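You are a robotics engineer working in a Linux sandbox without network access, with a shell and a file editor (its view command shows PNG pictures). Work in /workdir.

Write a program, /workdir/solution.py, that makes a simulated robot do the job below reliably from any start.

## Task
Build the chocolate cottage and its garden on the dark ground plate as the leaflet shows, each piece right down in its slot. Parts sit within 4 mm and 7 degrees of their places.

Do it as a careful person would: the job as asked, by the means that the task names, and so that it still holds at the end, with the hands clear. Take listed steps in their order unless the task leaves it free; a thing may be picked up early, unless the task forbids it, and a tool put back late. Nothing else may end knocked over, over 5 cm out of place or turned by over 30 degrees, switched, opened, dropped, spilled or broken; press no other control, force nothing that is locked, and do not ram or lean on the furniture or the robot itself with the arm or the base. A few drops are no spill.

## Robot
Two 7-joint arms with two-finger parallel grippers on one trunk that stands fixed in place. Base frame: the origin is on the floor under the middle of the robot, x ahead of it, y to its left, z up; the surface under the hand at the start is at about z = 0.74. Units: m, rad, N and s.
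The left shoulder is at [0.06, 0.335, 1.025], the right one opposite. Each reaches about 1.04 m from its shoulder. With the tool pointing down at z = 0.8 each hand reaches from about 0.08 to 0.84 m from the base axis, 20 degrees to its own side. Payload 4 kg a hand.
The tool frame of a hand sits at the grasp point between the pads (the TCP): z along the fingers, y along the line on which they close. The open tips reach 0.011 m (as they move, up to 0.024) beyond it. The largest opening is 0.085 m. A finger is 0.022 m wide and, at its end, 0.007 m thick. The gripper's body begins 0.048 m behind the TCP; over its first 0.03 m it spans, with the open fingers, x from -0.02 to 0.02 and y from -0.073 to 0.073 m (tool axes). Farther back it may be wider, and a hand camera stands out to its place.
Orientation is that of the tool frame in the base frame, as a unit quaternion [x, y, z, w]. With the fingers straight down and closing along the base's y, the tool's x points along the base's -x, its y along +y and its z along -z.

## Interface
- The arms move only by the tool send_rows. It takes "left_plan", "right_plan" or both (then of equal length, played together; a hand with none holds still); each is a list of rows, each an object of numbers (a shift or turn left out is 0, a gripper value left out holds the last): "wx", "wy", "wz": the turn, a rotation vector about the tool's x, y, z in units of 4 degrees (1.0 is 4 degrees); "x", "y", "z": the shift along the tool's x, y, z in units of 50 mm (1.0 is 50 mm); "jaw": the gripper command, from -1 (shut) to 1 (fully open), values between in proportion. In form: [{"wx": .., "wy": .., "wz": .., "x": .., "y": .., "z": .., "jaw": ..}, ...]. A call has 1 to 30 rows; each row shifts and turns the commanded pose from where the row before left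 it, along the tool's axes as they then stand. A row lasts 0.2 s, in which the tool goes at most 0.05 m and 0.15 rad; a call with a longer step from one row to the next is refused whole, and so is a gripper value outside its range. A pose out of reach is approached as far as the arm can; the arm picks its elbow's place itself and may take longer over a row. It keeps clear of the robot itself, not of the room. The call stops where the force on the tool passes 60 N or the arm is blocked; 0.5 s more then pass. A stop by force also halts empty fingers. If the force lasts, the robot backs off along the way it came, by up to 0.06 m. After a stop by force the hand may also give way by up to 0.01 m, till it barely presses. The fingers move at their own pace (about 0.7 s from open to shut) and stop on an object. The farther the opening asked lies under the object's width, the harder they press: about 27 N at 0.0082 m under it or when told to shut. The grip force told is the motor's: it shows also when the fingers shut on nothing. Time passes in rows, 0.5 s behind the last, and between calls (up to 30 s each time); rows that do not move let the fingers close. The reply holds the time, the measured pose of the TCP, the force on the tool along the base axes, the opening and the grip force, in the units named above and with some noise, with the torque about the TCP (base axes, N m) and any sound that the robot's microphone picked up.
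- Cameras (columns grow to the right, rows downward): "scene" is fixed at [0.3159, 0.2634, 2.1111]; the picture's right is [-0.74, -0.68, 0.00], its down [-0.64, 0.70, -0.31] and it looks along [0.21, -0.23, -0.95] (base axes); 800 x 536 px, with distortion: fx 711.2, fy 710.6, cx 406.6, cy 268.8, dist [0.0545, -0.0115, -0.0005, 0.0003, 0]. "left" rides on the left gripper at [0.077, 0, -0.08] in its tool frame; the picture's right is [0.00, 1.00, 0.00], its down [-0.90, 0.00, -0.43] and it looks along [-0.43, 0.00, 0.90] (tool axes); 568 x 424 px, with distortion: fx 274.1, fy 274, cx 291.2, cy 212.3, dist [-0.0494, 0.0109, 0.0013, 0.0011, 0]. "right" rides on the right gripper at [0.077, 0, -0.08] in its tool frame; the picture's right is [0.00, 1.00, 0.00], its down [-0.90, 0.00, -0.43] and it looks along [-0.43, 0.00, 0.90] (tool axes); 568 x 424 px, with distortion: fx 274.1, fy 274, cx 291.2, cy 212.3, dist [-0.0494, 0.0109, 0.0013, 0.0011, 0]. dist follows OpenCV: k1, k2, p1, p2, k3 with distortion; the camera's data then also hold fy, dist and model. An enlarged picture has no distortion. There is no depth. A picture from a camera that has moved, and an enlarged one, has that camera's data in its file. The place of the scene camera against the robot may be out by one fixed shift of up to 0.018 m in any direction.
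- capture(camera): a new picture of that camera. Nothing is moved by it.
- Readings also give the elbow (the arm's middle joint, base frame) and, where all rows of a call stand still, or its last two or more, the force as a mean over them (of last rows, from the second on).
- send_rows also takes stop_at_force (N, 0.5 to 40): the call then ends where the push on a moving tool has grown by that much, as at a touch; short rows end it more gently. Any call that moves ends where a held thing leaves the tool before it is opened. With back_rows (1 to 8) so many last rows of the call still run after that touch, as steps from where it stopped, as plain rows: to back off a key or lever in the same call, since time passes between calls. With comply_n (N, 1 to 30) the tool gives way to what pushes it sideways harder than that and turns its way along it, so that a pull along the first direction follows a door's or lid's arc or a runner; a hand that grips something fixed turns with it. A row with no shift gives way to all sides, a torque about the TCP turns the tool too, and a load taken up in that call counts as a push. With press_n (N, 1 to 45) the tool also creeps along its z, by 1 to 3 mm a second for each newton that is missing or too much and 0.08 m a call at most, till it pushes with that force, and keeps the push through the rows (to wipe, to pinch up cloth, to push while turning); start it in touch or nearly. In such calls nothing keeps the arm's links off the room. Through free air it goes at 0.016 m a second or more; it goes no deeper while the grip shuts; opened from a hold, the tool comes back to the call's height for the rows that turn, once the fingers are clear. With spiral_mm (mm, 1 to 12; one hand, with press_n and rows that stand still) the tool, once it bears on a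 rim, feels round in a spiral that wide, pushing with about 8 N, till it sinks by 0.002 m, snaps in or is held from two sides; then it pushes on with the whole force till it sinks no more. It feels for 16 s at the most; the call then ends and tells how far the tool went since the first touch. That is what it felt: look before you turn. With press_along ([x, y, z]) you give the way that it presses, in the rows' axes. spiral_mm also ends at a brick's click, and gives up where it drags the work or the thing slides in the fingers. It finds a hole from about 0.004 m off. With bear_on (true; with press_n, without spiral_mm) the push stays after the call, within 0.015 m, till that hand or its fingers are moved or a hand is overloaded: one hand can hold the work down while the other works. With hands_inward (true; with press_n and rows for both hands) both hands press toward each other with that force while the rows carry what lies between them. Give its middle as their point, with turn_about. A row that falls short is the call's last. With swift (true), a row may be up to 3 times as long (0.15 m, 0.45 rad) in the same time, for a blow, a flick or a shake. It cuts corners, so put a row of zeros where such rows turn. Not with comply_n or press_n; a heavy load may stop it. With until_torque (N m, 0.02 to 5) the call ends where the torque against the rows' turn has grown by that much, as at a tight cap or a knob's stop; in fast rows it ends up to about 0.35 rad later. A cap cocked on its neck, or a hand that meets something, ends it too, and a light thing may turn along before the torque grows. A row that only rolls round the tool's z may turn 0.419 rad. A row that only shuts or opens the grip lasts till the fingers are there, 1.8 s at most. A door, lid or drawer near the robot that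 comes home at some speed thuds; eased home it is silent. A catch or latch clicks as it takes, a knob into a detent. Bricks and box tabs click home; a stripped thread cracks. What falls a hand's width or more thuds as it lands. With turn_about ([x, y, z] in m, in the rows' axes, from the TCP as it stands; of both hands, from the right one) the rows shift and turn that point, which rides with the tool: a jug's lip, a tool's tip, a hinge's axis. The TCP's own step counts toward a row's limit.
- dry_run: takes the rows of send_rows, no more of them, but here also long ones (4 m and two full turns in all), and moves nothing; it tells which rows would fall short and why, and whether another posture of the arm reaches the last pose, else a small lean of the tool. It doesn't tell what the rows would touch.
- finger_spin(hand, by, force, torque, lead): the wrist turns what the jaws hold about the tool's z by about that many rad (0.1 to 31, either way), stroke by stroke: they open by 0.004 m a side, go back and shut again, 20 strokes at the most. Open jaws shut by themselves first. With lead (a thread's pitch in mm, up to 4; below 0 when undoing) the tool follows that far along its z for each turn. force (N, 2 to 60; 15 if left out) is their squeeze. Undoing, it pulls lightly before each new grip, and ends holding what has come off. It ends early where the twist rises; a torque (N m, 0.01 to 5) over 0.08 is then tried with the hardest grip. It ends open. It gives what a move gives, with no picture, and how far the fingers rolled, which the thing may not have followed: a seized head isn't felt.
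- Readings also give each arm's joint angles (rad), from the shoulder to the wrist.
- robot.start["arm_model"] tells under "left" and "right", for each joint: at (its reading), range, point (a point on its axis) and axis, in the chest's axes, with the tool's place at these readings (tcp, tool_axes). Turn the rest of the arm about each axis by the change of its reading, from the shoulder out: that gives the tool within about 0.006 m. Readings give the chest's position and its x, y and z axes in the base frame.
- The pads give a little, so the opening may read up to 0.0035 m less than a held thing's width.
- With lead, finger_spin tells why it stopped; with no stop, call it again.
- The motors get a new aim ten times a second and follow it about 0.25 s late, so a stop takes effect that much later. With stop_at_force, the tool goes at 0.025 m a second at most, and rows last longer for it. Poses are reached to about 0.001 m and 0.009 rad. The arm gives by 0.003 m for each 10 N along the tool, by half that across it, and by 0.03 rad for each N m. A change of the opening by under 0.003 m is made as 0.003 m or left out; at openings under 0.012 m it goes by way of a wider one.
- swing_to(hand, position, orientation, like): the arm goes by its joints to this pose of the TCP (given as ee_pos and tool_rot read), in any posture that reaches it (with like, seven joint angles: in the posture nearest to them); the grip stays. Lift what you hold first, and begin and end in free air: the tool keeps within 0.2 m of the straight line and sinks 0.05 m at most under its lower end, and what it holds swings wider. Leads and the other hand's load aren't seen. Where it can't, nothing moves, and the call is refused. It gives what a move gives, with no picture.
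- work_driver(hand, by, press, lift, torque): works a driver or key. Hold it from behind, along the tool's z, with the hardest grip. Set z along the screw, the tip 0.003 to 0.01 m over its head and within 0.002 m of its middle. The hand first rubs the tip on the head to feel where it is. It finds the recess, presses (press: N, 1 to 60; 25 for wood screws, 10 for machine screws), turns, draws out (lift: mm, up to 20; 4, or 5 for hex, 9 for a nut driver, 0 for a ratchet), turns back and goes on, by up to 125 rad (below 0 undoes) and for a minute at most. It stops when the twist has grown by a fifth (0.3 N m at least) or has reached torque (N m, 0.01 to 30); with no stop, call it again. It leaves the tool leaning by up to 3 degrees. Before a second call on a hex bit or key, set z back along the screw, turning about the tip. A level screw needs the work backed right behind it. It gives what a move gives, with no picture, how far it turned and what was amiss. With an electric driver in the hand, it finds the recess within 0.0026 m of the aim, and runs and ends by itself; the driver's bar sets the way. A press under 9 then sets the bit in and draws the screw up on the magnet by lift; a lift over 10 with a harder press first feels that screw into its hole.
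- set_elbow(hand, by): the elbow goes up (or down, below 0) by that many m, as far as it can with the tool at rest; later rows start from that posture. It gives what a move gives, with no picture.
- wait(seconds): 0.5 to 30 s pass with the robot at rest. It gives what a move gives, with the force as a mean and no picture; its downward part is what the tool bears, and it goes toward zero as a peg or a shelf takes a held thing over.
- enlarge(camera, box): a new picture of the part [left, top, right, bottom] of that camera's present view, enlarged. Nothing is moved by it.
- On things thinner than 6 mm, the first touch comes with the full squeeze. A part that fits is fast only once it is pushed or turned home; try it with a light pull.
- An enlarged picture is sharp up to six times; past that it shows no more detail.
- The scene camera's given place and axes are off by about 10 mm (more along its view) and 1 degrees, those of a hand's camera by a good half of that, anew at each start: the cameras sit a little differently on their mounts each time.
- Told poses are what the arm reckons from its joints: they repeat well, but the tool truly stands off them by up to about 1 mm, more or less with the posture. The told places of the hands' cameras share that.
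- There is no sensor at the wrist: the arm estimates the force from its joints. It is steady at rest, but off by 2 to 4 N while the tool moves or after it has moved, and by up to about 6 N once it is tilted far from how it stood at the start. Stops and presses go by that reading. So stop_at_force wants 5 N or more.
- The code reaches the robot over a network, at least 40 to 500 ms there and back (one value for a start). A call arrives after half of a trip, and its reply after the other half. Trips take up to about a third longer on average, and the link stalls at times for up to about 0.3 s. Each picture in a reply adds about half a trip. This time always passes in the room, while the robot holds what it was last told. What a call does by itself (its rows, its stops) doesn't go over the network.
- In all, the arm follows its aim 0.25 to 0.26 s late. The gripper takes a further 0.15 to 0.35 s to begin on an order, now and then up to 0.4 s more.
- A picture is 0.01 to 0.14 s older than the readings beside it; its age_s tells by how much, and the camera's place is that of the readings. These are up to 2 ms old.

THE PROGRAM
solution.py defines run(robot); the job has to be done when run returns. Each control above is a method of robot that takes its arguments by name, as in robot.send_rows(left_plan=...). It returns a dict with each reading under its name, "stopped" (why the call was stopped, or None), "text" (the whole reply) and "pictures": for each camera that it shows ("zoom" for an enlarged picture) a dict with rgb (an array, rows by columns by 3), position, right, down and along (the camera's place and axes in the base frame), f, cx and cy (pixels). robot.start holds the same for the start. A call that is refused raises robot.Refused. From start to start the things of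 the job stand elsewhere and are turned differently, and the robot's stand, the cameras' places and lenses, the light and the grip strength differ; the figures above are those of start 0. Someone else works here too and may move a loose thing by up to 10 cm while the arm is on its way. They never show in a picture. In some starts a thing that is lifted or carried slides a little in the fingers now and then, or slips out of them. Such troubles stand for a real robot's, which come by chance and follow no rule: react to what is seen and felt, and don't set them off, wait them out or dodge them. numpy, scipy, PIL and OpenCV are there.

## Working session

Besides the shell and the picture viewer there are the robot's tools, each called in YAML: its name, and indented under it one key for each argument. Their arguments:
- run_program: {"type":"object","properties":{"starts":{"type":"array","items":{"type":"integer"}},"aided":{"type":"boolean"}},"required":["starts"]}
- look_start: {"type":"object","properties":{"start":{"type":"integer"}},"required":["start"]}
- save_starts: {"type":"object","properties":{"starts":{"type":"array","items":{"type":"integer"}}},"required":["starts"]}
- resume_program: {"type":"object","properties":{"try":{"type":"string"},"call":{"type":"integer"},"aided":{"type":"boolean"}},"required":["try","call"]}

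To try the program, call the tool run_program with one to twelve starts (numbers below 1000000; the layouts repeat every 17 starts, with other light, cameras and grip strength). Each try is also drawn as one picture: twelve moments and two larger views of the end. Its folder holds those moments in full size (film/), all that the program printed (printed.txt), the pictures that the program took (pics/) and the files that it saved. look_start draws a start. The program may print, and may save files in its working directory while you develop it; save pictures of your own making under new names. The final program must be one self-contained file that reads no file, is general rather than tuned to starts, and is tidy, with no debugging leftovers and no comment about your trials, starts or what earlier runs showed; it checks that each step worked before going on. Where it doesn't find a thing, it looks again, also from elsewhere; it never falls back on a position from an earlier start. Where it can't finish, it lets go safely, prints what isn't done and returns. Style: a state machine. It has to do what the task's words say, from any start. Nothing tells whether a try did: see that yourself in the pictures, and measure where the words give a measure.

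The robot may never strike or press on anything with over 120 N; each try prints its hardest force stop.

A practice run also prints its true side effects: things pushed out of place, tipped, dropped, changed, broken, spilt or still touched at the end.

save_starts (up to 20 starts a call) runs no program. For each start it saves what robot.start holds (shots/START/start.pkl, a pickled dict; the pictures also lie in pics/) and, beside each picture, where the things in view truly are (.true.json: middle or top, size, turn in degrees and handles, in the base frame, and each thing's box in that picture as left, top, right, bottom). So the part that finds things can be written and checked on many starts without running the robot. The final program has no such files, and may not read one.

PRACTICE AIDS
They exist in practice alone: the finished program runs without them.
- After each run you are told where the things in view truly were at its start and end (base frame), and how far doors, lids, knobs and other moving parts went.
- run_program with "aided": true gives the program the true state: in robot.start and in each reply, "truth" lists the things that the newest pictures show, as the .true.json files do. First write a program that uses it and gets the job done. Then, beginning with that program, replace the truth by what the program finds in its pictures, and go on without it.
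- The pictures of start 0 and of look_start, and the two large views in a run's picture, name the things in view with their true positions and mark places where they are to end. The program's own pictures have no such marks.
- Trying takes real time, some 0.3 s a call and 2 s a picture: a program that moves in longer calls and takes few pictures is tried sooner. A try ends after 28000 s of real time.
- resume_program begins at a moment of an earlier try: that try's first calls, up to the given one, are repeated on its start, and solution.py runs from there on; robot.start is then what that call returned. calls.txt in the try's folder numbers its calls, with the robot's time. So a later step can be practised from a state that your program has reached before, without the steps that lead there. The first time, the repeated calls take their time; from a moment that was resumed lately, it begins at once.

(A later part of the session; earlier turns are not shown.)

```bash
cd /workdir; cat src/h_cell.py
```

```text
# ---------------------------------------------------------------- the work cell

TABLE_HEIGHT = 0.74
HEADROOM = 0.14         # nothing on the table stands higher, but for the leaflet at its back
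TABLE = Shape([box((400, 1300), (-800, 800), (-40, 0), "table", exact=False)])
BACKDROP = Shape([plank([(0, 0), (160, 340), (400, 340), (400, 0)], 800, "table", exact=False)])
MOUNT_DOUBT, STATION_DOUBT = (6, 6, 6, 0.6, 0.6, 0.6), (0.8, 0.8, 0.8, 0.15, 0.15, 0.15)
SURE, CERTAIN = 0.7, 0.85       # the share of its edges that a thing has to show to be found again, or at first

# Doubts about the place of a piece that should stand in its seat or its rack, in the piece's axes.
MISFITS = [(0, (0.6, 0.6, 0.4, 0.4, 0.4, 1), 0), (0.1, (2, 2, 2, 2, 2, 3), 0), (0.17, (4, 4, 6, 10, 6, 6), 0)]


def halo(shape, T, margin):
    """Corners of a box round the shape at this pose."""
    return apply(T, shape.frame + np.sign(shape.frame - shape.middle) * margin)


class Cell:
    """The two arms and what is known of the things on the table."""

    def __init__(self, robot):
        self.rig = Rig(robot)
        self.arms = {hand: Arm(self.rig, hand) for hand in HANDS}
        self.table = Thing(TABLE, shift(Z * TABLE_HEIGHT))
        self.missing = [Thing(kind.shape, np.eye(4), kind=kind) for kind in [PLATE, *RACKS, *LOOSE]]
        self.plate, self.strays, self.doubt = self.missing[0], set(), MOUNT_DOUBT
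        self.inventory = self.missing + [Thing(kind.shape, standing(x, y, RACK_FLOOR), root, kind)
                                         for root in self.missing for kind, x, y in RACKS.get(root.kind, ())]

    @property
    def things(self):
        """All that stands on the table at a known place."""
        return [t for t in self.inventory if t.chain[0] in self.inventory and t.chain[0] not in self.missing]

    @property
    def level(self):
        return self.table.pose[2, 3]

    @property
    def floor(self):
        return self.level + HEADROOM

    def family(self, root):
        return [thing for thing in self.inventory if root in thing.chain]

    def other(self, arm):
        return self.arms[OTHER[arm.hand]]

    def backdrop(self, points):
        """A leaning wall right behind the plate and these points, where the leaflet may stand."""
        return Thing(BACKDROP, shift((np.vstack([points, self.plate.corners])[:, 0].max() + 0.025, 0, self.level)))

    def lose(self, thing, astray=False):
        """Forgets where the thing is. A stray may lie anyhow, and is taken before the others of its kind."""
        thing.put(thing.pose)
        self.missing.append(thing)
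        self.strays |= {thing} if astray else set()

    # ------------------------------------------------------------ moving

    def router(self, arm, low=False):
        scene = arm, self.other(arm), self.things + [self.table], self.floor
        return Carrier(*scene, Relief(self.things, self.plate, self.level)) if low else Router(*scene)

    def reach(self, arm, goal, posture, apart=0.02, low=False):
        """Takes the tool to the goal if there is a way, and if the other hand is so far from it."""
        hems_in = -arm.side * goal[1, 3] > ACROSS and not self.is_parked(self.other(arm))
        if hems_in or not self.router(arm).arms_are_apart(posture, [goal], apart):
            return False
        detour, departed = False, False
        for _ in range(4):
            legs = self.router(arm, low).route(arm.tool, arm.joints, goal, posture, detour)
            if legs is None:
                break
            if legs[0][1] is None and len(legs) > 1 and not departed:
                arm.go(legs[0][0])
                departed = True
                continue
            try:
                for target, q in legs:
                    arm.go(target) if q is None else arm.swing(target, q)
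                return True
            except Refusal:
                detour = True
        return False

    def travel(self, arm, goal, posture):
        """Takes the tool to the goal, with a load low if it can; the other arm makes way if it has to."""
        other = self.other(arm)
        if arm.side * (other.tool[1, 3] - goal[1, 3]) > 0.03:
            self.park(other)
        for low in (True, False) if arm.load else (False,):
            if self.reach(arm, goal, posture, low=low) or self.park(other) and self.reach(arm, goal, posture, low=low):
                return
        if not (self.park(arm) and self.park(other) and self.reach(arm, goal, posture)):
            raise Setback(f"the {arm.hand} arm finds no free way")

    @staticmethod
    def is_parked(arm):
        return np.abs(arm.model.rest(arm.joints[6]) - arm.joints).max() < 0.2

    def park(self, arm):
        posture = arm.model.rest(arm.joints[6])
        return self.is_parked(arm) or self.reach(arm, arm.model.forward(posture)[0][0], posture)

    def easiest(self, arm, tool):
        """The posture for a tool pose that is least awkward and least far, with its cost."""
        options = [(strain + 0.2 * np.abs(track[0] - arm.joints).max(), track[0]) for strain, track in arm.model.postures([tool])]
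        return min(options, key=lambda option: option[0], default=(np.inf, None))

    def outlook(self, arm, focus, distance, *angles):
        """A list of the nearest tool pose, from this distance on, that looks at the focus from high enough and in reach."""
        tools = np.array([lookout(arm, focus, distance + more, *angles) for more in np.arange(0, 0.16, 0.025)])
        return list(tools[(swept(arm.outline, tools)[..., 2].min(1) > self.floor) & (arm.model.spare_reach(tools) > 0.025)][:1])

    def face(self, arm, focus, distance, elevation, azimuth, rolls=(0, 60, -60)):
        """Points the arm's camera at the focus, about as asked; false if it can't."""
        options = []
        for lower, roll in product((0, 10, 20), rolls):
            for tool in self.outlook(arm, focus, distance, elevation - lower, azimuth, roll):
                cost, posture = self.easiest(arm, tool)
                cost += lower / 10 + 0.4 * bool(roll) + 10 * np.linalg.norm(tool[:3, 3] - focus)
                options += [(cost, tool, posture)] * (posture is not None)
        return any(self.reach(arm, tool, posture) or self.park(self.other(arm)) and self.reach(arm, tool, posture)
                   for _, tool, posture in sorted(options, key=lambda option: option[0])[:3])

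    def lay_down(self, arm):
        """Lowers the load, however it is held, onto a free part of the table, and lets it go."""
        piece, points, relief = arm.load, arm.outline, Relief(self.things, self.plate, self.level)
        middle, lowest = piece.middle, apply(arm.tool, points)[:, 2].min()
        places = np.array(list(product(np.arange(0.52, 0.8, 0.02), np.arange(-0.5, 0.51, 0.02))))
        for place in places[np.argsort(relief.harm(places) + 2 * np.linalg.norm(places - middle[:2], axis=1))]:
            spot = shift(np.r_[place - middle[:2], self.level - lowest]) @ arm.tool
            above = raised(spot, HEADROOM)
            if arm.model.spare_reach(np.array([spot, above])).min() > 0.02:
                room = clearance(points, line(above, spot), self.things, 0.02).min()
                posture = self.easiest(arm, above)[1] if room > 0.015 else None
                if posture is not None:
                    self.travel(arm, above, posture)
                    arm.way_out = 0.03, above[2, 3]
                    arm.set_down(spot)
                    self.lose(piece, astray=True)
                    return arm.withdraw()
        raise Setback("there is no room to lay the piece down")

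    def doubt_meter(self, holder, part):
        """A function that tells how unsure the load's corners are at this pose, for a pose of the watching hand."""
        arm, ghost = self.other(holder), Thing(holder.load.shape, part).loosen((1, 1, 1, 1, 1, 1))
        tool = part @ inv(holder.load.local)
        things = self.things + holder.forearm_at(tool) + [Thing(hand_at(holder.opening), tool)]
        known = information(holder.sight(tool, things, 2), ghost) + np.diag((4 * ghost.spread) ** -2.0)
        known[5, 5] += 1e6 * (holder.load.kind.turns == ROUND)
        levers = [np.c_[np.eye(3), np.cross(corner - ghost.middle, np.eye(3))] for corner in apply(part, ghost.shape.frame)]

        def doubt(spot):
            covariance = np.linalg.inv(known + information(arm.sight(spot, things + [Thing(hand_at(arm.opening), spot)], 2), ghost))
            return np.sqrt(max(np.trace(lever @ covariance @ lever.T) for lever in levers))
        return doubt

    def watch(self, holder, part, path):
        """Brings the free hand to where its camera tells most about the load, here and at that pose, clear of the path."""
        arm, shape = self.other(holder), holder.load.shape
        busy = [Thing(hand_at(holder.opening + 2 * RELEASE_GAP), T) for T in path] + holder.forearm_at(path[0]) + holder.body
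        there, here = self.doubt_meter(holder, part), self.doubt_meter(holder, holder.load.pose)
        outline, options = arm.outline, []
        spots = [lookout(arm, apply(part, shape.middle), *angles) for angles in product((0.23, 0.3), (30, 44, 60), range(-60, 121, 20))]
        for spot in [arm.tool] + spots:
            sight = arm.sight(spot, [])
            if (arm.model.spare_reach(spot) > 0.03 and apply(spot, outline)[:, 2].min() > self.floor - 0.005
                    and sight.shows(sight.project(halo(shape, part, 0.03))[0]).all()
                    and clearance(outline, spot, busy + [self.backdrop(part[:3, 3])], 0.04)[0] > 0.03):
                options.append(((there(spot) + 0.1 * here(spot)) / (0.3 * MM) + 0.3 * bool(gap(spot, arm.tool)[0] > MM), spot))
        options = sorted(options, key=lambda option: option[0])[:12]
        options = [(cost + extra / 2, spot, q) for cost, spot in options for extra, q in [self.easiest(arm, spot)] if q is not None]
        for _, spot, posture in sorted(options, key=lambda option: option[0]):
            staying = gap(spot, arm.tool)[0] < MM
            if distances(arm.model.bones(arm.joints if staying else posture), busy, 0.09).min() > 0.08:
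                if staying or self.reach(arm, spot, posture):
                    return
        if not self.park(arm):
            raise Setback(f"the {arm.hand} hand cannot make way")

    # ------------------------------------------------------------ looking

    def look(self, arm, around=None):
        view = arm.view(self.things + [part for each in self.arms.values() for part in each.body], around)
        view.station.free(self.doubt, arm.mount.local)
        return view

    def register(self, views, root, spread, without=None):
        """Finds a thing that stands on the table anew, near its known place; gives the share of its edges seen."""
        family = [thing for thing in self.family(root) if thing is not without]
        fit(views, [root.loosen((spread, spread, 0, 0, 0, spread * 0.9))], family, rounds=0)
        for view in views:
            fit([view], [view.station], family, rounds=0)
        fit(views, [root] + [view.station for view in views], family, searches=0)
        return support(views, family)

    def find_plate(self, views, spread):
        if not views or self.register(views, self.plate, spread) < SURE - 0.1:
            self.lose(self.plate)
            raise Setback("the plate is not where it was")

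    def look_round(self, spots, distance, count, around=None):
        """Views from the places that show most of the spots, and from different sides."""
        focus, views, seen = spots.mean(0), [], []

        def shown(sight):
            eye = sight.pose[:3, 3]
            free = cast(sight.things, eye, unit(spots - eye))[0] > np.linalg.norm(spots - eye, axis=1) - 2 * MM
            return unit(eye - focus), free & sight.shows(sight.project(spots)[0])

        def gain(option):
            arm, tool, _ = option
            way, worth = shown(arm.sight(tool, self.things + self.other(arm).body))
            for earlier, old in seen:
                worth = worth * np.where(old, 0.1 + 0.5 * min(np.linalg.norm(way - earlier), 1), 1)
            return worth.sum() * (1 if -arm.side * tool[1, 3] < ACROSS else 0.4)

        options = [(arm, tool, angles) for arm in self.arms.values() if not arm.load
                   for angles in product((38, 55, 78), range(-60, 121, 30)) for tool in self.outlook(arm, focus, distance, *angles)]
        for _ in range(min(count + 6, len(options))):
            arm, _, angles = options.pop(np.argmax([gain(option) for option in options]))
            arm.set_jaws(FULL_OPENING)
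            if self.face(arm, focus, distance, *angles):
                views.append(self.look(arm, around))
                fit(views[-1:], [views[-1].station], self.things, rounds=1)
                seen.append(shown(views[-1]))
                if len(views) == count:
                    break
        return views

    def close_looks(self, piece, count, margin=0.03):
        spots = apply(piece.pose, piece.shape.speckle[0][:150])
        return self.look_round(spots, 0.25, count, halo(piece.shape, piece.pose, margin))

    def recheck(self, piece, place, views):
        """Fits a piece anew, in doubt also from elsewhere; unless it is at this place, it is taken as lost."""
        place = piece.kind.nearest(place, piece.pose)
        for last in (False, True):
            piece.put(place, piece.parent)
            views = views + (self.close_looks(piece, 2) if last else [])
            refind(views, piece.free(np.zeros(6)), MISFITS)
            share, count = agreement(views, [piece])
            if piece.kind.sits_at(piece.pose, place) and (share > 0.5 and count > 15 or last and (share > 0.35 or count <= 15)):
                piece.put(blend(place, piece.pose, 0.6), piece.parent)
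                return True
        self.lose(piece, astray=True)
        return False

    def review(self, views, things):
        """Rechecks the pieces that the views don't show as they should."""
        for thing in things:
            share, count = agreement(views, [thing])
            if thing.kind.pinches and share < 0.5 and count > 30:
                self.recheck(thing, thing.pose, [])

    def identify(self, arm, view, root):
        """Places a missing thing if the view shows it resting as usual, and a close look bears that out."""
        family = self.family(root)
        for poses in guesses(view, root.kind, self.level)[:3]:
            if view.shows(view.project(apply(poses[0], root.shape.skin))[0]).mean() < 0.85:
                continue
            close, verdicts = self.look(arm, halo(root.shape, poses[0], 0.02)), []
            for T in poses:
                root.put(T)
                close.station.change = np.zeros(6)
                fit([close], [root.loosen((6, 6, 0, 0, 0, 7)), close.station], family, searches=2)
                verdicts.append((support([close], family) * (exposure(close, family) > 0.65), root.pose))
            share, T = max(verdicts, key=lambda verdict: verdict[0])
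            if share > CERTAIN:
                root.put(T)
                self.missing.remove(root)
                view.things += family
                for thing in self.things:
                    if thing.parent is None and thing.kind in LOOSE and thing is not root:
                        if distances(thing.corners, family, MM).min() < -2 * MM:
                            self.lose(thing)
                return

    def search(self, wanted):
        """Looks from one place after another for things that rest as usual; pieces that don't show so are strays."""
        last = [t.middle[:2] for t in wanted if t.middle[2] > self.level - 0.1] or [(0.7, 0)] * (self.plate in wanted)
        places = [(y >= 0, x, y, 65, 20) for x, y in last[:1]] + [(y < 0, x, y, 55, 50) for x, y in last[:1]]
        places += [(left, x, y if left else -y, elevation, azimuth) for x, y, elevation, azimuth in (
            (0.7, 0.33, 65, 0), (0.8, 0.15, 55, 40), (0.8, 0.48, 55, -20), (0.6, 0.1, 75, 60), (0.6, 0.5, 75, -30),
            (0.88, 0.3, 50, 10)) for left in (True, False)]
        for left, x, y, elevation, azimuth in places:
            if not set(wanted) & set(self.missing):
                return
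            arm = self.arms["left" if left else "right"]
            if not arm.load:
                arm.set_jaws(FULL_OPENING)
                if self.face(arm, np.array([x, y, self.level]), 0.36, elevation, azimuth):
                    view = self.look(arm)
                    for root in [thing for thing in wanted if thing in self.missing]:
                        self.identify(arm, view, root)
        for thing in set(wanted) & set(self.missing):
            if not thing.kind.pinches:
                raise Setback(f"the {thing.kind.name} is not found")
            self.strays.add(thing)

    def pin_down(self, piece, T, wide):
        """Looks closely at where the wide views hint at a stray; if it rests there, places it and gives the new views."""
        piece.put(T)
        close, span, verdicts = self.close_looks(piece, 3), piece.shape.radius + 0.015, [(0, T)]
        views, low = (close + wide)[:3], np.maximum(piece.middle - span, (-1, -1, self.level))
        for score, T in likely_poses(views, piece.kind, low, piece.middle + span)[:5]:
            piece.put(piece.kind.levelled(T))
            fit(views, [piece.loosen((2, 2, 2, 4, 4, 4))], [piece], searches=2)
            afloat = abs(distances(apply(piece.pose, piece.shape.skin), self.things + [self.table], 0.02).min())
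            verdicts.append((support(views, [piece]) + min(2 * score, 0.3) - 30 * max(afloat - 2 * MM, 0), piece.pose))
        share, T = max(verdicts, key=lambda verdict: verdict[0])
        if share < SURE:
            return None
        piece.put(piece.kind.levelled(T))
        under = [base for base in self.things if not base.kind.pinches and np.isfinite(cast([base], piece.middle, -Z[None])[0][0])]
        piece.put(piece.pose, *under[:1])
        self.missing.remove(piece)
        return close

    def hunt(self, piece):
        """Finds a stray however it lies, beginning where it was last, and makes sure of the pieces near it."""
        last = np.clip(piece.middle[:2], *BENCH + [(0.14, 0.1), (-0.2, -0.1)])
        grounds = sorted(product((0.6, 0.8), np.arange(-0.48, 0.49, 0.24)), key=lambda place: np.linalg.norm(place - last))
        for place in [last, *np.array(grounds)]:
            spots = np.array([(*place + step, self.level + 0.02) for step in product(np.linspace(-0.13, 0.13, 11), repeat=2)])
            views, tried = self.look_round(spots, 0.32, 3), []
            low, high = np.r_[np.maximum(place - 0.2, BENCH[0]), self.level], np.r_[place + 0.2, self.floor]
            for score, T in likely_poses(views, piece.kind, low, high) if len(views) > 1 else ():
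                middle = apply(T, piece.shape.middle)
                if score > 0.02 and len(tried) < 3 and all(np.linalg.norm(middle - old) > 0.03 for old in tried):
                    tried.append(middle)
                    close = self.pin_down(piece, T, views)
                    if close is not None:
                        for view in views + close:
                            view.things.append(piece)
                        near = [thing for thing in self.things if cdist([thing.middle[:2]], [last, middle[:2]]).min() < 0.15]
                        return self.review(views + close, [thing for thing in near if thing is not piece])
        piece.put(shift(np.r_[last, self.level]))
        raise Setback(f"the {piece.kind.name} is not found")

    def calibrate(self):
        """Finds how strong the jaws are, and from views of the plate how the cameras sit and how high the table is."""
        views = []
        for arm in self.arms.values():
            arm.gauge_jaws()
            before = len(views)
            for elevation, azimuth, roll in ((62, 10, 0), (42, -25, 0), (62, 10, -115), (42, 75, 0)):
                if self.face(arm, self.plate.middle, 0.29, elevation, azimuth, [roll * arm.side]):
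                    view = self.look(arm)
                    fit([view], [view.station.allow((8, 8, 8, 1, 1, 1))], [self.plate], searches=2)
                    if agreement([view], [self.plate])[0] > SURE:
                        views.append(view)
            if len(views) - before < 3:
                self.lose(self.plate)
                raise Setback(f"the {arm.hand} camera does not show the plate where it was")
            self.park(arm)
        frames = [arm.mount.free(MOUNT_DOUBT) for arm in self.arms.values()] + [self.plate.loosen((10, 10, 3, 0, 0, 2))]
        fit(views, frames + [view.station.allow((0.5, 0.5, 0.5, 0.08, 0.08, 0.08)) for view in views], [self.plate], 0, 3)
        self.table.put(shift(Z * self.plate.pose[2, 3]))
        self.doubt = STATION_DOUBT
```

```bash
cd /workdir; cat src/i_job.py
```

```text
# ---------------------------------------------------------------- the job

GATE = 2.5 * MM                 # a piece is lined up this far over a gap that it has to enter
IN_LINE = 0.6 * MM
PUSHES = ((7, 1.3 * MM), (12, 2.5 * MM))        # force, and how near to its goal it has to bring the piece
NUDGES = np.array([(0, 0), (0, 0), (0, 0), (0, 1), (0, -1), (1, 0), (-1, 0), (1, 1), (-1, -1), (1, -1), (-1, 1)]) * 0.8 * MM
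TRIES = 30                      # so often it may choose anew or recover before it gives up, unless it gets further


class State(Enum):
    SURVEY = auto()
    CHOOSE = auto()
    LOCATE = auto()
    PICK = auto()
    HAND_OVER = auto()
    SET_DOWN = auto()
    CARRY = auto()
    ALIGN = auto()
    INSERT = auto()
    RELEASE = auto()
    CHECK = auto()
    INSPECT = auto()
    RECOVER = auto()
    GIVE_UP = auto()
    DONE = auto()


class Job:
    """The state machine: each state is the method of its name, and gives the next state."""

    def __init__(self, robot):
        self.cell, self.steps = Cell(robot), leaflet_steps()
        self.state, self.failed, self.tries, self.fewest = State.SURVEY, None, 0, len(self.steps)
        self.step, self.plan, self.stage, self.pecks = self.steps[0], None, 0, 0

    def run(self):
        while self.state is not State.DONE:
            self.tries += self.state in (State.CHOOSE, State.RECOVER)
            self.state = self.state if self.tries <= TRIES else State.GIVE_UP
            try:
                self.state = getattr(self, self.state.name.lower())()
            except Setback as setback:
                print(f"Setback in {self.state.name}: {setback}")
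                self.state, self.failed = State.RECOVER, self.state

    def seated(self, step):
        """The piece that sits in the step's seat, if there is one."""
        seat = self.cell.plate.pose @ step.seat
        pieces = [thing for thing in self.cell.family(self.cell.plate) if thing.kind is step.kind]
        return next((piece for piece in pieces if step.kind.sits_at(piece.pose, seat)), None)

    @property
    def todo(self):
        return [step for step in self.steps if not self.seated(step)]

    @property
    def seat(self):
        """Where the piece of this step is let go."""
        return raised(self.cell.plate.pose @ self.step.seat, self.step.let_go * MM)

    @property
    def narrows(self):
        """The heights of the gaps that the piece has yet to enter."""
        return [height * MM for height in self.step.narrows[self.stage:]]

    @property
    def onward(self):
        """The state in which the plan goes on with the piece in a hand."""
        return State.HAND_OVER if self.plan.meeting else State.SET_DOWN if self.plan.relayed else State.CARRY

    # ------------------------------------------------------------ finding and choosing

    def survey(self):
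        cell = self.cell
        if cell.doubt == MOUNT_DOUBT:
            cell.search([cell.plate])
            cell.calibrate()
        cell.search([thing for thing in cell.missing if thing not in cell.strays])
        for piece in [thing for thing in cell.missing if thing in cell.strays]:
            cell.hunt(piece)
        return State.CHOOSE

    def choose(self):
        cell, todo = self.cell, self.todo
        if cell.missing:
            return State.SURVEY
        if not todo:
            return State.INSPECT
        held, placed = [arm.load for arm in cell.arms.values() if arm.load], [self.seated(step) for step in self.steps]
        self.step = next((step for step in todo if held and step.kind is held[0].kind), todo[0])
        spare = sorted((t for t in cell.things if t.kind is self.step.kind and t not in placed), key=lambda t: t.middle[0])
        for least in LEAST_ROOMS:
            self.plan = None
            for piece in held or [thing for thing in spare if thing in cell.strays] or spare:
                if price(self.plan) > GOOD_COST:
                    self.plan = cheapest([self.plan, Planner(cell, piece, self.seat, least).plan()])
            if self.plan:
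                return State.LOCATE if self.plan.pick else self.onward
        raise Setback(f"no grip takes the {self.step.name} to its place")

    def locate(self):
        """Looks at the piece from right above its grip."""
        cell, piece, arm, way = self.cell, self.plan.piece, self.plan.picker, self.plan.pick
        tool, root = way.tool(piece.kind, piece.pose), piece.chain[0]
        hover = raised(tool @ shift(-0.045 * Z), way.rise)
        if arm.model.spare_reach(hover) < 0.012:
            hover = raised(tool @ shift(-way.back * Z), way.rise)
        arm.set_jaws(FULL_OPENING)
        if not cell.router(arm).arms_are_apart(way.posture, [tool, raised(tool, way.rise), hover]):
            cell.park(cell.other(arm))
        cell.travel(arm, hover, way.posture)
        view = cell.look(arm, halo(piece.shape, piece.pose, 0.02 if root is piece else 0.05))
        if cell.register([view], root, 4) < (0.5 if root in cell.strays else SURE):
            cell.lose(root)
            raise Setback(f"the {root.kind.name} is not where it was")
        if root is not piece and agreement([view], [piece])[0] < 0.65 and not cell.recheck(piece, piece.pose, [view]):
            raise Setback(f"the {piece.kind.name} is not where it was")
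        distance, angle = gap(tool, way.tool(piece.kind, piece.pose))
        stayed = gap(arm.tool, hover)[0] < 5 * MM
        return State.PICK if stayed and distance < 8 * MM and angle < 6 * DEG else State.CHOOSE

    # ------------------------------------------------------------ taking

    def pick(self):
        piece, arm, way = self.plan.piece, self.plan.picker, self.plan.pick
        tool = way.tool(piece.kind, piece.pose)
        off = tool @ shift(-way.back * Z)
        arm.set_jaws(way.width + 2 * PICK_GAP)
        arm.go(raised(off, way.rise))
        arm.way_out = way.back, tool[2, 3] + way.rise
        arm.go(raised(off, 0.04 * (not way.back)), pace=4 * MM, stop_at_force=10)
        view = self.cell.look(arm, halo(piece.shape, piece.pose, 0.02))
        fit([view], [view.station], self.cell.family(piece.chain[0]))
        share, count = agreement([view], [piece])
        if share < 0.35 and count > 15:
            self.cell.lose(piece.chain[0])
            raise Setback(f"the {piece.kind.name} is no longer where it was")
        arm.go(raised(off, 0.012 * (not way.back)), tool, pace=4 * MM, stop_at_force=10)
        arm.settle(tool)
        arm.grip(piece, way)
        arm.withdraw()
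        return self.onward

    def hand_over(self):
        cell, plan = self.cell, self.plan
        piece, giver, taker, way, meet = plan.piece, plan.picker, plan.placer, plan.place, plan.meeting
        taker.set_jaws(FULL_OPENING)
        cell.travel(giver, meet.part @ meet.grips[giver.hand], meet.postures[giver.hand][-1])
        offered = piece.kind.nearest(piece.pose, meet.part)
        piece.put(offered, giver.station)
        giver.note_grip()
        if not cell.reach(taker, offered @ way.grip @ shift(-PASS_BACK * Z), meet.postures[taker.hand][0], 3 * MM):
            raise Setback("the hands find no way to meet")
        views = [cell.look(arm, halo(piece.shape, piece.pose, 0.02)) for arm in (giver, taker)]
        self.find_in_hand(giver, views, [view.station for view in views], [])
        tool = taker.told(piece.pose @ way.grip)
        distance, angle = gap(offered @ way.grip, piece.pose @ way.grip)
        grips, widths = {giver.hand: inv(piece.local), taker.hand: way.grip}, {giver.hand: giver.width, taker.hand: way.width}
        if distance > 0.02 or angle > 10 * DEG or not hands_fit(piece.kind, grips, widths, least=MM):
            return State.CHOOSE
        taker.set_jaws(way.width + 2 * PICK_GAP)
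        taker.go(tool @ shift(-0.045 * Z))
        taker.way_out = PASS_BACK, 0
        taker.go(tool, pace=4 * MM, stop_at_force=10)
        taker.settle(tool)
        taker.grip(piece, way)
        taker.way_out, giver.way_out = None, taker.way_out
        giver.let_go(PICK_GAP)
        giver.withdraw()
        plan.picker, plan.pick, plan.meeting = taker, None, None
        return State.CARRY

    @staticmethod
    def find_in_hand(arm, views, frames, others):
        """Finds the held piece's pose in the hand, together with the frames that place the other things."""
        piece = arm.load
        slid = refind(views, piece, arm.slips) > arm.slips[0][0]
        fit(views, frames + [piece], others + [piece], searches=0)
        share, count = agreement(views, [piece])
        if share < 0.25 and count > 20:
            raise Setback(f"the {piece.kind.name} is not seen in the hand")
        seen = share > 0.75 and count > 20
        if seen or slid:
            arm.slips = SLIPS[not seen:]
            arm.note_grip()

    # ------------------------------------------------------------ placing

    def can_leave(self, part, gap_):
        """Whether the hand, holding the piece as it now does, can leave it at this pose."""
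        arm, way = self.plan.placer, self.plan.place
        tool, things = part @ inv(arm.load.local), self.cell.things + [self.cell.table]
        distance, angle = gap(tool, part @ way.grip)
        room = clearance(hand_at(way.width + 2 * gap_).skin, tool, things, 2 * MM)[0]
        return room > -0.5 * MM and arm.model.spare_reach(tool) > 0.004 and distance < 0.025 and angle < 15 * DEG

    def set_down(self):
        """Leaves the piece on the table, to be gripped anew."""
        cell, piece, arm, way = self.cell, self.plan.piece, self.plan.placer, self.plan.place
        cell.travel(arm, raised(way.part @ way.grip, way.rise), way.posture)
        self.find_in_hand(arm, [cell.look(arm, halo(piece.shape, piece.pose, 0.02))], [], [])
        if not self.can_leave(way.part, PICK_GAP):
            return State.CHOOSE
        arm.way_out = way.back, (way.part @ way.grip)[2, 3] + way.rise
        arm.set_down(way.part @ inv(piece.local))
        piece.put(way.part)
        cell.strays.add(piece)
        arm.withdraw()
        return State.CHOOSE

    def carry(self):
        cell, piece, arm, way = self.cell, self.plan.piece, self.plan.placer, self.plan.place
        part = piece.kind.nearest(self.seat, way.part)
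        tool = part @ inv(piece.local)
        cell.travel(arm, raised(tool, way.rise), way.posture)
        self.stage, self.pecks = 0, 0
        cell.other(arm).set_jaws(FULL_OPENING)
        path = [tool, raised(tool, way.rise / 2), raised(tool @ shift(-way.back * Z), way.rise)]
        cell.watch(arm, raised(part, self.narrows[-1] + GATE), path)
        arm.way_out = way.back, arm.tool[2, 3]
        self.measure(wide=True)
        return State.ALIGN

    def measure(self, wide=False):
        """Finds the plate and the held piece with both cameras."""
        cell, piece, arm = self.cell, self.plan.piece, self.plan.placer
        around = np.vstack([halo(piece.shape, piece.pose, 0.015), halo(piece.shape, self.seat, 0.04)])
        views = [cell.look(each, around) for each in (arm, cell.other(arm))]
        cell.find_plate(views, 4 if wide else 1.5)
        self.find_in_hand(arm, views, [cell.plate] + [view.station for view in views], cell.family(cell.plate))

    def offset(self):
        """The seat that the held piece is meant for, its height over it, and how far its lower edge strays from it."""
        piece, seats = self.plan.piece, self.step.slants[self.stage:] + (self.step.seat,)
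        seat = piece.kind.nearest(self.cell.plate.pose @ seats[0], piece.pose)
        if piece.kind.turns == ROUND:
            seat = pose(aimed(Z, piece.pose[:3, 0]), seat[:3, 3])
        seat = shift(np.r_[NUDGES[self.pecks], 0] @ self.cell.plate.pose[:3, :3].T) @ seat
        errors = piece.corners - apply(seat, piece.shape.corners)
        heights = apply(seat, piece.shape.corners)[:, 2] - seat[2, 3]
        stray = np.linalg.norm(errors[:, :2], axis=1) / (1 + np.maximum(heights - self.narrows[0], 0) / 0.03)
        return seat, errors[:, 2].mean(), stray.max()

    def align(self):
        """Lines the piece up over the next gap."""
        piece, arm, gate = self.plan.piece, self.plan.placer, self.narrows[0] + GATE
        for attempt in range(6):
            if not self.can_leave(piece.kind.nearest(self.seat, self.plan.place.part), RELEASE_GAP):
                arm.withdraw()
                return State.CHOOSE
            seat, height, stray = self.offset()
            if abs(height - gate) < 1.5 * MM and stray < (IN_LINE + 0.15 * MM * attempt) * self.step.leeway:
                return State.INSERT
            level = blend(piece.pose, raised(seat, height), 1 if stray > 2 * MM else 0.7)
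            target = arm.told(raised(level, gate - height) @ inv(piece.local))
            if height > gate + 6 * MM:
                arm.go(raised(target, height - gate), pace=5 * MM)
                arm.go(target, pace=4 * MM, stop_at_force=10)
                arm.settle(target)
            else:
                arm.go(*[raised(arm.tool, gate - height)] * bool(height < gate - MM), target, pace=3 * MM)
            self.measure()
        raise Setback(f"the {self.step.name} does not come in line")

    def insert(self):
        """Lowers the piece through the gap; where it stands on the rim, it is lined up anew."""
        arm, narrow = self.plan.placer, self.narrows[0]
        goal = self.narrows[1] + GATE if len(self.narrows) > 1 else self.step.let_go * MM
        for force, home in PUSHES:
            drop = self.offset()[1] - (goal or -1.5 * MM)
            arm.follow(line(arm.tool, raised(arm.tool, -drop), 2 * MM), stop_at_force=force)
            self.measure()
            _, height, stray = self.offset()
            if height < goal + home:
                self.stage, self.pecks = self.stage + 1, 0
                return State.ALIGN if self.narrows else State.RELEASE
            if height > narrow - 2.5 * MM or stray > 1.5 * MM * self.step.leeway:
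                break
        self.pecks += 1
        if self.pecks == len(NUDGES):
            raise Setback(f"the {self.step.name} does not go in")
        return State.ALIGN

    def release(self):
        piece, arm = self.plan.piece, self.plan.placer
        piece.put(raised(piece.pose, -self.step.let_go * MM), self.cell.plate)
        arm.let_go(RELEASE_GAP)
        arm.withdraw()
        return State.CHECK

    def check(self):
        """Makes sure of the piece just placed, and of the earlier ones that show beside it."""
        cell, piece, arm = self.cell, self.plan.piece, self.plan.placer
        arm.set_jaws(FULL_OPENING)
        views = [cell.look(each, halo(piece.shape, piece.pose, 0.04)) for each in (arm, cell.other(arm))]
        cell.register(views, cell.plate, 2, without=piece)
        if not cell.recheck(piece, cell.plate.pose @ self.step.seat, views):
            raise Setback(f"the {self.step.name} is not in its place")
        print(f"The {self.step.name} is in its place.")
        cell.strays.discard(piece)
        cell.review(views, [thing for thing in cell.family(cell.plate) if thing is not piece])
        if len(self.todo) < self.fewest:
            self.tries, self.fewest = 0, len(self.todo)
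        for each in cell.arms.values():
            each.model.shunned.clear()
        return State.CHOOSE

    # ------------------------------------------------------------ ending

    def inspect(self):
        """Looks the finished work over from four sides, and takes the hands away."""
        cell, views = self.cell, []
        for arm in cell.arms.values():
            for azimuth in (5, 80):
                if cell.face(arm, cell.plate.middle + 0.04 * Z, 0.28, 38, azimuth):
                    views.append(cell.look(arm, np.vstack([thing.corners for thing in cell.family(cell.plate)])))
            cell.park(arm)
        cell.find_plate(views, 4)
        for step in self.steps:
            piece = self.seated(step)
            if not (piece and cell.recheck(piece, cell.plate.pose @ step.seat, views)):
                raise Setback(f"the {step.name} is not in its place")
        for arm in cell.arms.values():
            cell.park(arm)
        print("The cottage and its garden are built.")
        return State.DONE

    def recover(self):
        """Notes what was lost, or else which postures did not serve, and takes the hands out of narrow places."""
        cell = self.cell
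        for arm in cell.arms.values():
            arm.slips = SLIPS[1:]
            if arm.load and not arm.holds(arm.load.kind):
                cell.lose(arm.load, astray=True)
                arm.load = None
        for arm, posture in () if cell.missing else self.postures_tried():
            arm.model.shunned.append(posture)
        if self.failed is State.PICK and self.plan.piece in cell.things:
            cell.lose(self.plan.piece, astray=True)
        for arm in cell.arms.values():
            arm.withdraw()
            if arm.load and self.failed is State.CHOOSE:
                cell.lay_down(arm)
        return State.CHOOSE

    def postures_tried(self):
        plan = self.plan
        if self.failed in (State.LOCATE, State.PICK):
            return [(plan.picker, plan.pick.posture)]
        if self.failed is State.HAND_OVER and plan.meeting:
            return [(self.cell.arms[hand], track[0]) for hand, track in plan.meeting.postures.items()]
        if self.failed in (State.SET_DOWN, State.CARRY, State.ALIGN, State.INSERT):
            watcher = self.cell.other(plan.placer)
            return [(plan.placer, plan.place.posture), (watcher, watcher.joints)]
        return []

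    def give_up(self):
        """Lays down what the hands hold, and takes them away."""
        for arm in self.cell.arms.values():
            try:
                arm.withdraw()
                if arm.load and arm.holds(arm.load.kind):
                    self.cell.lay_down(arm)
                self.cell.park(arm)
            except Setback as setback:
                print(f"The {arm.hand} hand stays where it is: {setback}")
        print("Not done: " + (", ".join(step.name for step in self.todo) or "the last look at the finished work"))
        return State.DONE


def run(robot):
    Job(robot).run()
```

```bash
cd /workdir; cat src/f_plan.py src/f_plan2.py
```

```text
# ---------------------------------------------------------------- planning grips

PICK_GAP, RELEASE_GAP = 6 * MM, 3.5 * MM       # between each open jaw and the part
LEAST_ROOMS = (1.2 * MM, 0.3 * MM, -0.4 * MM)  # between the hand and other things, as far as need drives it
AMPLE_ROOM = 6 * MM
ACROSS = 0.17                                  # farther than this past the middle, a hand is on the other arm's side


@dataclass
class Grips:
    """Poses of the tool in a part's frame, with the part's width between the jaws and a cost for each."""
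    tools: np.ndarray
    widths: np.ndarray
    costs: np.ndarray


def pinch_grips(kind, axis, width, across, along):
    """Every way to lay the pads on one pair of faces: from all sides, and from shallow to deep."""
    plane = pose(np.c_[X, Z, -Y], (0, 0, kind.shape.middle[2])) if axis is Z else pose(np.c_[np.cross(axis, Z), axis, Z])
    u, v = (np.linspace(a, b, round((b - a) / 1.5) + 1) * MM for a, b in (across, along))
    patch = np.array(list(product(u, [0], v)))
    patch = patch[kind.shape.distance(apply(plane, patch + Y * (width / 2 - 1.2) * MM), MM) <= 0.01 * MM]
    centre = apply(inv(plane), kind.shape.middle)
    enough = min(0.3 * len(patch), 110) if len(u) > 1 else min(0.9 * len(patch), 9)
    found = []
    for degrees in range(0, 360, 15):
        facing = turn(Y, degrees)
        x, _, z = apply(inv(facing), patch).T
        grid = np.array(list(product(np.arange(x.min() - 8 * MM, x.max() + 9 * MM, (4 if len(u) > 1 else 2) * MM),
                                     np.arange(z.min() + 2 * MM, z.max() + 20 * MM, 1.5 * MM))))
        aside, depth = np.abs(x - grid[:, :1]), grid[:, 1:] - z
        under = (aside < 11 * MM) & (depth > 0)
        hold = np.clip(np.minimum(11 * MM - aside, depth) / (3 * MM), 0, 1).sum(1) / enough
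        deepest = np.where(aside < 13 * MM, depth, 0).max(1)
        for (gx, gz), share, inside, deep in zip(*(v[(hold > 0.22) & (deepest < 26 * MM)] for v in (grid, hold, under, deepest))):
            lever = np.linalg.norm((patch[inside].mean(0) - centre) * ((40, 0, 40) if kind.soft else (18, 0, 2.4)))
            shallow = 0.6 * max(1 - deep / (22 * MM), 0)
            cost = 3 * max(1 - share, 0) ** 2 + lever + shallow + 0.5 * (kind.pinches[0][0] is not axis)
            tool = plane @ facing @ shift((gx, 0, gz - tip_reach(width * MM)))
            found += [(tool, width * MM, cost), (tool @ turn(Z, 180), width * MM, cost)]
    return found


@lru_cache(maxsize=None)
def grips_of(kind):
    return Grips(*map(np.array, zip(*[grip for pinch in kind.pinches for grip in pinch_grips(kind, *pinch)])))


@dataclass
class Way:
    """How a hand visits a part: it hovers above it, and when empty it comes and goes by way of a step back."""
    part: np.ndarray
    grip: np.ndarray
    width: float
    back: float
    rise: float
    posture: np.ndarray

    def tool(self, kind, part):
        """The tool's pose for the part as it now stands."""
        return kind.nearest(part, self.part) @ self.grip


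class Visit:
    """What it costs one arm to take a part at a pose, or leave it there, for each grip; worked out as needed."""

    def __init__(self, arm, kind, grips, part, things, gap_, rise, least):
        self.model, self.kind, self.grips, self.things = arm.model, kind, grips, things
        self.gap, self.rise, self.least = gap_, rise, least
        self.parts, self.ways = part @ kind.symmetries, {}
        self.tools = tools = self.parts[None] @ grips.tools[:, None]
        spare = np.minimum(self.model.spare_reach(tools), self.model.spare_reach(raised(tools, rise)))
        along = tools[..., :3, 2]
        outward = unit((part[:3, 3] - self.model.shoulder) * (1, 1, 0))
        costs = 0.35 * (np.arccos(np.clip(-along[..., 2], -1, 1)) / (45 * DEG)) ** 2 + 1.5 * np.maximum(-tools[..., 2, 0], 0)
        costs += 2 * np.maximum(1 - spare / 0.06, 0) ** 2 + np.maximum(-along @ outward, 0)
        costs += 0.3 * np.maximum(self.model.side * along[..., 1], 0) + 0.1 * (1 - tools[..., :3, 0] @ outward)
        costs += 5 * max(-self.model.side * part[1, 3] - ACROSS, 0)
        self.costs = np.where((spare > 0.008 + 3 * least) & (along[..., 2] < 0.05), costs, np.inf)
        self.best = self.costs.min(1)

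    def way(self, g):
        return self.ways.get((g, self.costs[g].argmin()))

    def refine(self, g):
        """Tests the most promising turn of the part for grip g, and rules out all that would fail likewise."""
        s = self.costs[g].argmin()
        if self.way(g) or not np.isfinite(self.costs[g, s]):
            return
        tool, width = self.tools[g, s], self.grips.widths[g]
        room, back, failures = self._room(tool, width)
        tracks = [] if failures else self.model.postures([raised(tool, self.rise), raised(tool, self.rise / 2), tool])
        if tracks:
            self.ways[g, s] = Way(self.parts[s], self.grips.tools[g], width, back, self.rise, tracks[0][1][0])
            extra = 1.6 * (1 - room / AMPLE_ROOM) ** 2 + tracks[0][0] + 3 * back
            self.costs[g] += [extra if k == s else 0 if (g, k) in self.ways else min(extra, 0.6) for k in range(len(self.parts))]
        else:
            self.costs[g, s] = np.inf
            rest = np.isfinite(self.costs) & (self.grips.widths == width)[:, None]
            failures = failures or [lambda tools: np.abs(tools - tool).max((1, 2)) < 0.01]
            self.costs[rest] += np.where(np.all([fails(self.tools[rest]) for fails in failures], axis=0), np.inf, 0)
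        self.best = self.costs.min(1)

    def _room(self, tool, width):
        """The hand's room and its step back; or else tests for the tool poses that fail as this one does."""
        wide, room = width + 2 * self.gap, AMPLE_ROOM
        for opening, heights in ((wide, (0,)), (width, (0, 8, 20, 40))):
            spare, fails = self._sweep(tool, opening, [(0, h * MM) for h in heights], self.things, self.least)
            room = min(room, spare)
            if room <= self.least:
                return room, 0, [fails]
        exits, everything = [], self.things + [Thing(self.kind.shape, self.parts[0])]
        for back in (0, 0.035):
            moves = [(back * k / 3, 0) for k in (1, 2, 3) if back] + [(back, h * MM) for h in (8, 16, 26, 40, 70)]
            least = self.least if back else max(self.least, min(room - MM, 2.5 * MM))
            spare, fails = self._sweep(tool, wide, moves, everything, least)
            if spare > least:
                return min(room, spare + 2.5 * MM), back, []
            exits.append(fails)
        return room, 0, exits

    @staticmethod
    def _sweep(tool, opening, moves, things, least):
        def moved(tools, back, height):
            return raised(tools @ shift(-back * Z), height)

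        points = hand_at(opening).skin
        cloud = swept(points, [moved(tool, *move) for move in moves])
        room = distances(cloud.reshape(-1, 3), things, AMPLE_ROOM).reshape(len(moves), -1)
        worst = room.min(1).argmin()
        hitting = np.argsort(room[worst])[:(room[worst] <= least).sum() or 1]
        witnesses = points[hitting[::len(hitting) // 3 + 1]]
        return room.min(), lambda tools: clearance(witnesses, moved(tools, *moves[worst]), things, AMPLE_ROOM) <= least


def serves(visits, g):
    """Whether grip g, once tested, serves each of the visits."""
    for visit in visits:
        visit.refine(g)
        if not visit.way(g):
            return False
    return True


def least_cost(grips, visits):
    """No grip serves all the visits at less."""
    return (grips.costs + sum(visit.best for visit in visits)).min()


def cheapest_grip(costs, visits, patience=600):
    """The grip that serves all the visits at about the least cost, with that cost."""
    tested = []
    for count in range(patience):
        totals = costs + sum(visit.best for visit in visits)
        g = totals.argmin()
        if not np.isfinite(totals[g]) or (tested and min(tested)[0] < totals[g] + 0.02 * len(tested) + count / 300):
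            break
        if serves(visits, g):
            tested.append((costs[g] + sum(visit.best[g] for visit in visits), g))
    return min(tested, default=(np.inf, None))


PASS_BACK = 0.07        # how far from its grip a hand waits in a hand-over


def hands_fit(kind, grips, widths, least=4 * MM):
    """Whether each hand can come and go, open, while the other one holds the part."""
    for hand, other in OTHER.items():
        path = [grips[hand] @ shift(-Z * back * MM) for back in (0, 12, 25, 45)]
        wide = hand_at(widths[hand] + 2 * PICK_GAP).skin
        if (clearance(wide, path, [Thing(hand_at(widths[other]), grips[other])], 6 * MM).min() < least
                or clearance(wide, path, [Thing(kind.shape, np.eye(4))], 3 * MM).min() < least / 2):
            return False
    return True


@dataclass
class Meeting:
    """The part's pose in a hand-over, the grips on it, and for each arm its postures while it waits and while it grips."""
    cost: float
    part: np.ndarray
    grips: dict
    postures: dict


def meeting(kind, grips, widths, near, arms, relief):
    """Where both hands are at ease with these grips, near those postures, and low over a place where a fall does little harm."""
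    left, right = grips["left"], grips["right"]
    apart = unit(left[:3, 2] - right[:3, 2])
    between = pose(aimed(apart, left[:3, 2] + right[:3, 2] + 0.01 * left[:3, 0]), (left[:3, 3] + right[:3, 3]) / 2)
    places = np.array(list(product(np.arange(0.53, 0.72, 0.045), np.arange(-0.16, 0.17, 0.04), range(-60, 300, 30))))
    parts = np.array([pose(aimed(-Y, spin(Y * dip * DEG) @ X), (x, y, 0)) for x, y, dip in places]) @ inv(between)
    points = [swept(hand_at(FULL_OPENING).corners[::3], [grip, grip @ shift(-PASS_BACK * Z)]).reshape(-1, 3) for grip in grips.values()]
    points += [apply(grip, sway(kind.shape, inv(grip), widths[hand])) for hand, grip in grips.items()]
    parts[:, 2, 3] += CARRY_ROOM + 0.01 - relief.room(swept(np.vstack(points), parts))
    middles = apply(parts, kind.shape.middle)
    costs = relief.harm(middles) + 3 * (middles[:, 2] - relief.level) + 2 * np.abs(middles[:, 1])
    for hand, arm in arms.items():
        tools = parts @ grips[hand]
        costs += 0.2 * Rotation.from_matrix(arm.model.forward(near[hand])[0][0, :3, :3].T @ tools[:, :3, :3]).magnitude()
        costs += np.where(arm.model.spare_reach(tools) > 0.04, np.maximum(-tools[:, 0, 2], 0), np.inf)
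    tried = np.zeros(len(costs))
    for _ in range(14):
        k, postures, strains = (costs + tried).argmin(), {}, 0
        for hand, arm in arms.items() if np.isfinite(costs[k]) else ():
            tracks = arm.model.postures([parts[k] @ grips[hand] @ shift(-PASS_BACK * Z), parts[k] @ grips[hand]])
            tracks = [(strain + 0.15 * np.abs(track[0] - near[hand]).max(), track) for strain, track in tracks if strain < 1.5]
            if not tracks:
                break
            strain, postures[hand] = min(tracks, key=lambda entry: entry[0])
            strains += strain
        if len(postures) == 2:
            return Meeting((costs[k] + strains) / 2, parts[k], grips, postures)
        tried += 2 * np.exp(-(((places - places[k]) / (0.08, 0.15, 30)) ** 2).sum(1))
    return None


def cheapest_pass(arms, giver, given, give_visits, taking, relief, patience=500):
    """The cheapest way to hand the part over so that the other hand can make its visit: cost, both grips, meeting."""
    kind, taken, taker = taking.kind, taking.grips, OTHER[giver]
    crossed = kind.turns % 4 == 0
    offered = turn(Z, 90 * crossed) @ given.tools

    def costs():
        return given.costs + sum(visit.best for visit in give_visits), taken.costs + taking.best

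    rows, columns = (np.nonzero(np.isfinite(v))[0] for v in costs())
    rows, columns = (np.random.default_rng(0).permutation(v)[:1500] for v in (rows, columns))
    pairs = 1 + offered[rows, :3, 2] @ taken.tools[columns, :3, 2].T
    pairs = np.where(pairs < 1.55, 0.8 * np.maximum(pairs - 0.7, 0), np.inf)
    for depth, apart in [(15, 30), (-10, 48), (-60, 95)][2 * (crossed and taken.widths[0] > 0.03):]:
        here, there = (apply(T, Z * depth * MM) for T in (offered[rows], taken.tools[columns]))
        pairs[cdist(here, there) < apart * MM] = np.inf
    for _ in range(patience if pairs.size else 0):
        giving, taking_costs = costs()
        totals = pairs + giving[rows, None] + taking_costs[columns]
        i, j = np.unravel_index(totals.argmin(), totals.shape)
        g, t = rows[i], columns[j]
        if not np.isfinite(totals[i, j]):
            break
        tested = all(visit.way(g) for visit in give_visits) and taking.way(t)
        if not (serves(give_visits, g) and serves([taking], t) and tested):
            continue
        grips, widths = {giver: offered[g], taker: taken.tools[t]}, {giver: given.widths[g], taker: taken.widths[t]}
        near = {giver: give_visits[0].way(g).posture if give_visits else arms[giver].joints, taker: taking.way(t).posture}
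        fitting = hands_fit(kind, grips, widths)
        place = fitting and meeting(kind, grips, widths, near, arms, relief)
        if place:
            return totals[i, j] + place.cost, g, t, place
        alike = [np.abs(T - T[k]).max((1, 2)) < (0.05 if fitting else 3.5 * MM) for T, k in ((offered[rows], i), (taken.tools[columns], j))]
        pairs[np.ix_(*alike)] = np.inf
    return np.inf, None, None, None


# ---------------------------------------------------------------- planning a piece's way

GOOD_COST, PASS_COST, RELAY_COST, GUESS_COST = 2.3, 1.8, 1.0, 10


@dataclass
class Plan:
    """Which hand takes a piece and how, where it is handed over if at all, and how it is set in its seat or on the table."""
    cost: float
    piece: Thing
    picker: Arm
    pick: Way
    placer: Arm
    place: Way
    meeting: Meeting = None
    relayed: bool = False


def cheapest(plans):
    return min(filter(None, plans), key=lambda plan: plan.cost, default=None)


def price(plan):
    return plan.cost if plan else np.inf


class Planner:
    """Finds how a piece gets to a seat. A start is an arm, the grips open to it, and the visit it has to make first, if any."""

    def __init__(self, cell, piece, seat, least):
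        self.cell, self.piece, self.seat, self.least = cell, piece, seat, least
        self.grips, self.others = grips_of(piece.kind), [thing for thing in cell.things if thing is not piece]
        self.relief = Relief(self.others, cell.plate, cell.level)
        self.placing = {arm: self.visit(arm, self.grips, seat) for arm in cell.arms.values()}

    def plan(self):
        """By one hand, by way of the table or by a hand-over, whichever costs least; None if nothing serves."""
        starts = [(arm, Grips(inv(self.piece.local)[None], np.array([arm.width]), np.zeros(1)), [])
                  for arm in self.placing if arm.load is self.piece] or self.starts(self.piece.pose)
        best = cheapest(self.direct(*start, self.seat) for start in starts)
        picking = min(cheapest_grip(grips.costs, visits)[0] for _, grips, visits in starts)
        placing = min(cheapest_grip(self.grips.costs, [visit])[0] for visit in self.placing.values())
        if price(best) > picking + placing + PASS_COST + 0.7:
            best = cheapest([best] + [self.passed(*start) for start in starts])
        if price(best) > picking + placing + RELAY_COST + 1.5:
            best = cheapest([best, self.relayed(starts, placing, price(best))])
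        return best

    def visit(self, arm, grips, part):
        corners, seated = apply(part, self.piece.shape.corners), part is self.seat
        tops = [thing.corners[:, 2].max() for thing in self.others if np.linalg.norm(thing.middle - part[:3, 3]) < 0.14]
        rise = max(max(tops, default=0) + 0.02 - corners[:, 2].min(), 0.04 if seated else 0.07)
        things = self.others + [self.cell.table, self.cell.backdrop(corners)]
        least = self.least if grips is self.grips else min(self.least, 0)
        return Visit(arm, self.piece.kind, grips, part, things, RELEASE_GAP if seated else PICK_GAP, rise, least)

    def starts(self, part):
        return [(arm, self.grips, [self.visit(arm, self.grips, part)]) for arm in self.placing]

    def direct(self, arm, grips, picking, goal):
        leaving = self.placing[arm] if picking and goal is self.seat else self.visit(arm, grips, goal)
        cost, g = cheapest_grip(grips.costs, picking + [leaving])
        return None if g is None else Plan(cost, self.piece, arm, picking[0].way(g) if picking else None, arm, leaving.way(g))

    def passed(self, arm, grips, picking):
        taker = self.cell.other(arm)
        cost, g, t, place = cheapest_pass(self.cell.arms, arm.hand, grips, picking, self.placing[taker], self.relief)
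        return place and Plan(cost + PASS_COST, self.piece, arm, picking[0].way(g) if picking else None,
                              taker, self.placing[taker].way(t), place)

    def depots(self):
        """Poses in which the piece may rest on free parts of the table, each with the cost of its place."""
        kind, level = self.piece.kind, self.cell.level
        spots = np.array(list(product(np.arange(0.5, 0.8, 0.01), np.arange(-0.55, 0.55, 0.01), [level + 4 * MM])))
        costs = self.relief.harm(spots) + 3 * np.maximum(np.abs(spots[:, 1]) - 0.12, 0) + 3 * np.maximum(spots[:, 0] - 0.68, 0)
        ranks = costs + 30 * (0.06 - distances(spots, self.others, 0.06))
        for _ in range(5):
            k = ranks.argmin()
            ranks[np.linalg.norm(spots - spots[k], axis=1) < 0.06] = np.inf
            for rest in kind.rests:
                for heading in np.arange(0, 360 / (1 + kind.alike_upside_down if rest % 180 else kind.turns), 20):
                    depot = kind.levelled(shift(spots[k] * (1, 1, 0)) @ kind.resting(rest, heading, level))
                    distance, angle = gap(kind.nearest(depot, self.piece.pose), self.piece.pose)
                    if (distance > 0.03 or angle > 0.7) and clearance(kind.shape.skin, depot, self.others, 0.01)[0] > 6 * MM:
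                        yield costs[k], depot

    def relayed(self, starts, placing, budget):
        """The cheapest plan that sets the piece down where it can be gripped anew, counting the way on from there."""
        options, best = [], None
        for harm, depot in self.depots():
            again = self.starts(depot)
            guess = GUESS_COST + placing + min(least_cost(grips, picking) for _, grips, picking in again)
            onward = min(guess, *(least_cost(grips, picking + [self.placing[arm]]) for arm, grips, picking in again))
            for arm, grips, picking in starts:
                first = least_cost(grips, picking + [self.visit(arm, grips, depot)])
                options.append((RELAY_COST + harm + first + onward, harm, guess, depot, (arm, grips, picking)))
        for count, (bound, harm, guess, depot, start) in enumerate(sorted(options, key=lambda option: option[0])[:60]):
            if bound + 0.05 * count >= min(budget, price(best)):
                break
            plan = self.direct(*start, depot)
            if plan:
                onward = cheapest(self.direct(*again, self.seat) for again in self.starts(depot))
                plan.cost, plan.relayed = plan.cost + RELAY_COST + harm + min(price(onward), guess), True
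                best = cheapest([best, plan])
        return best
```

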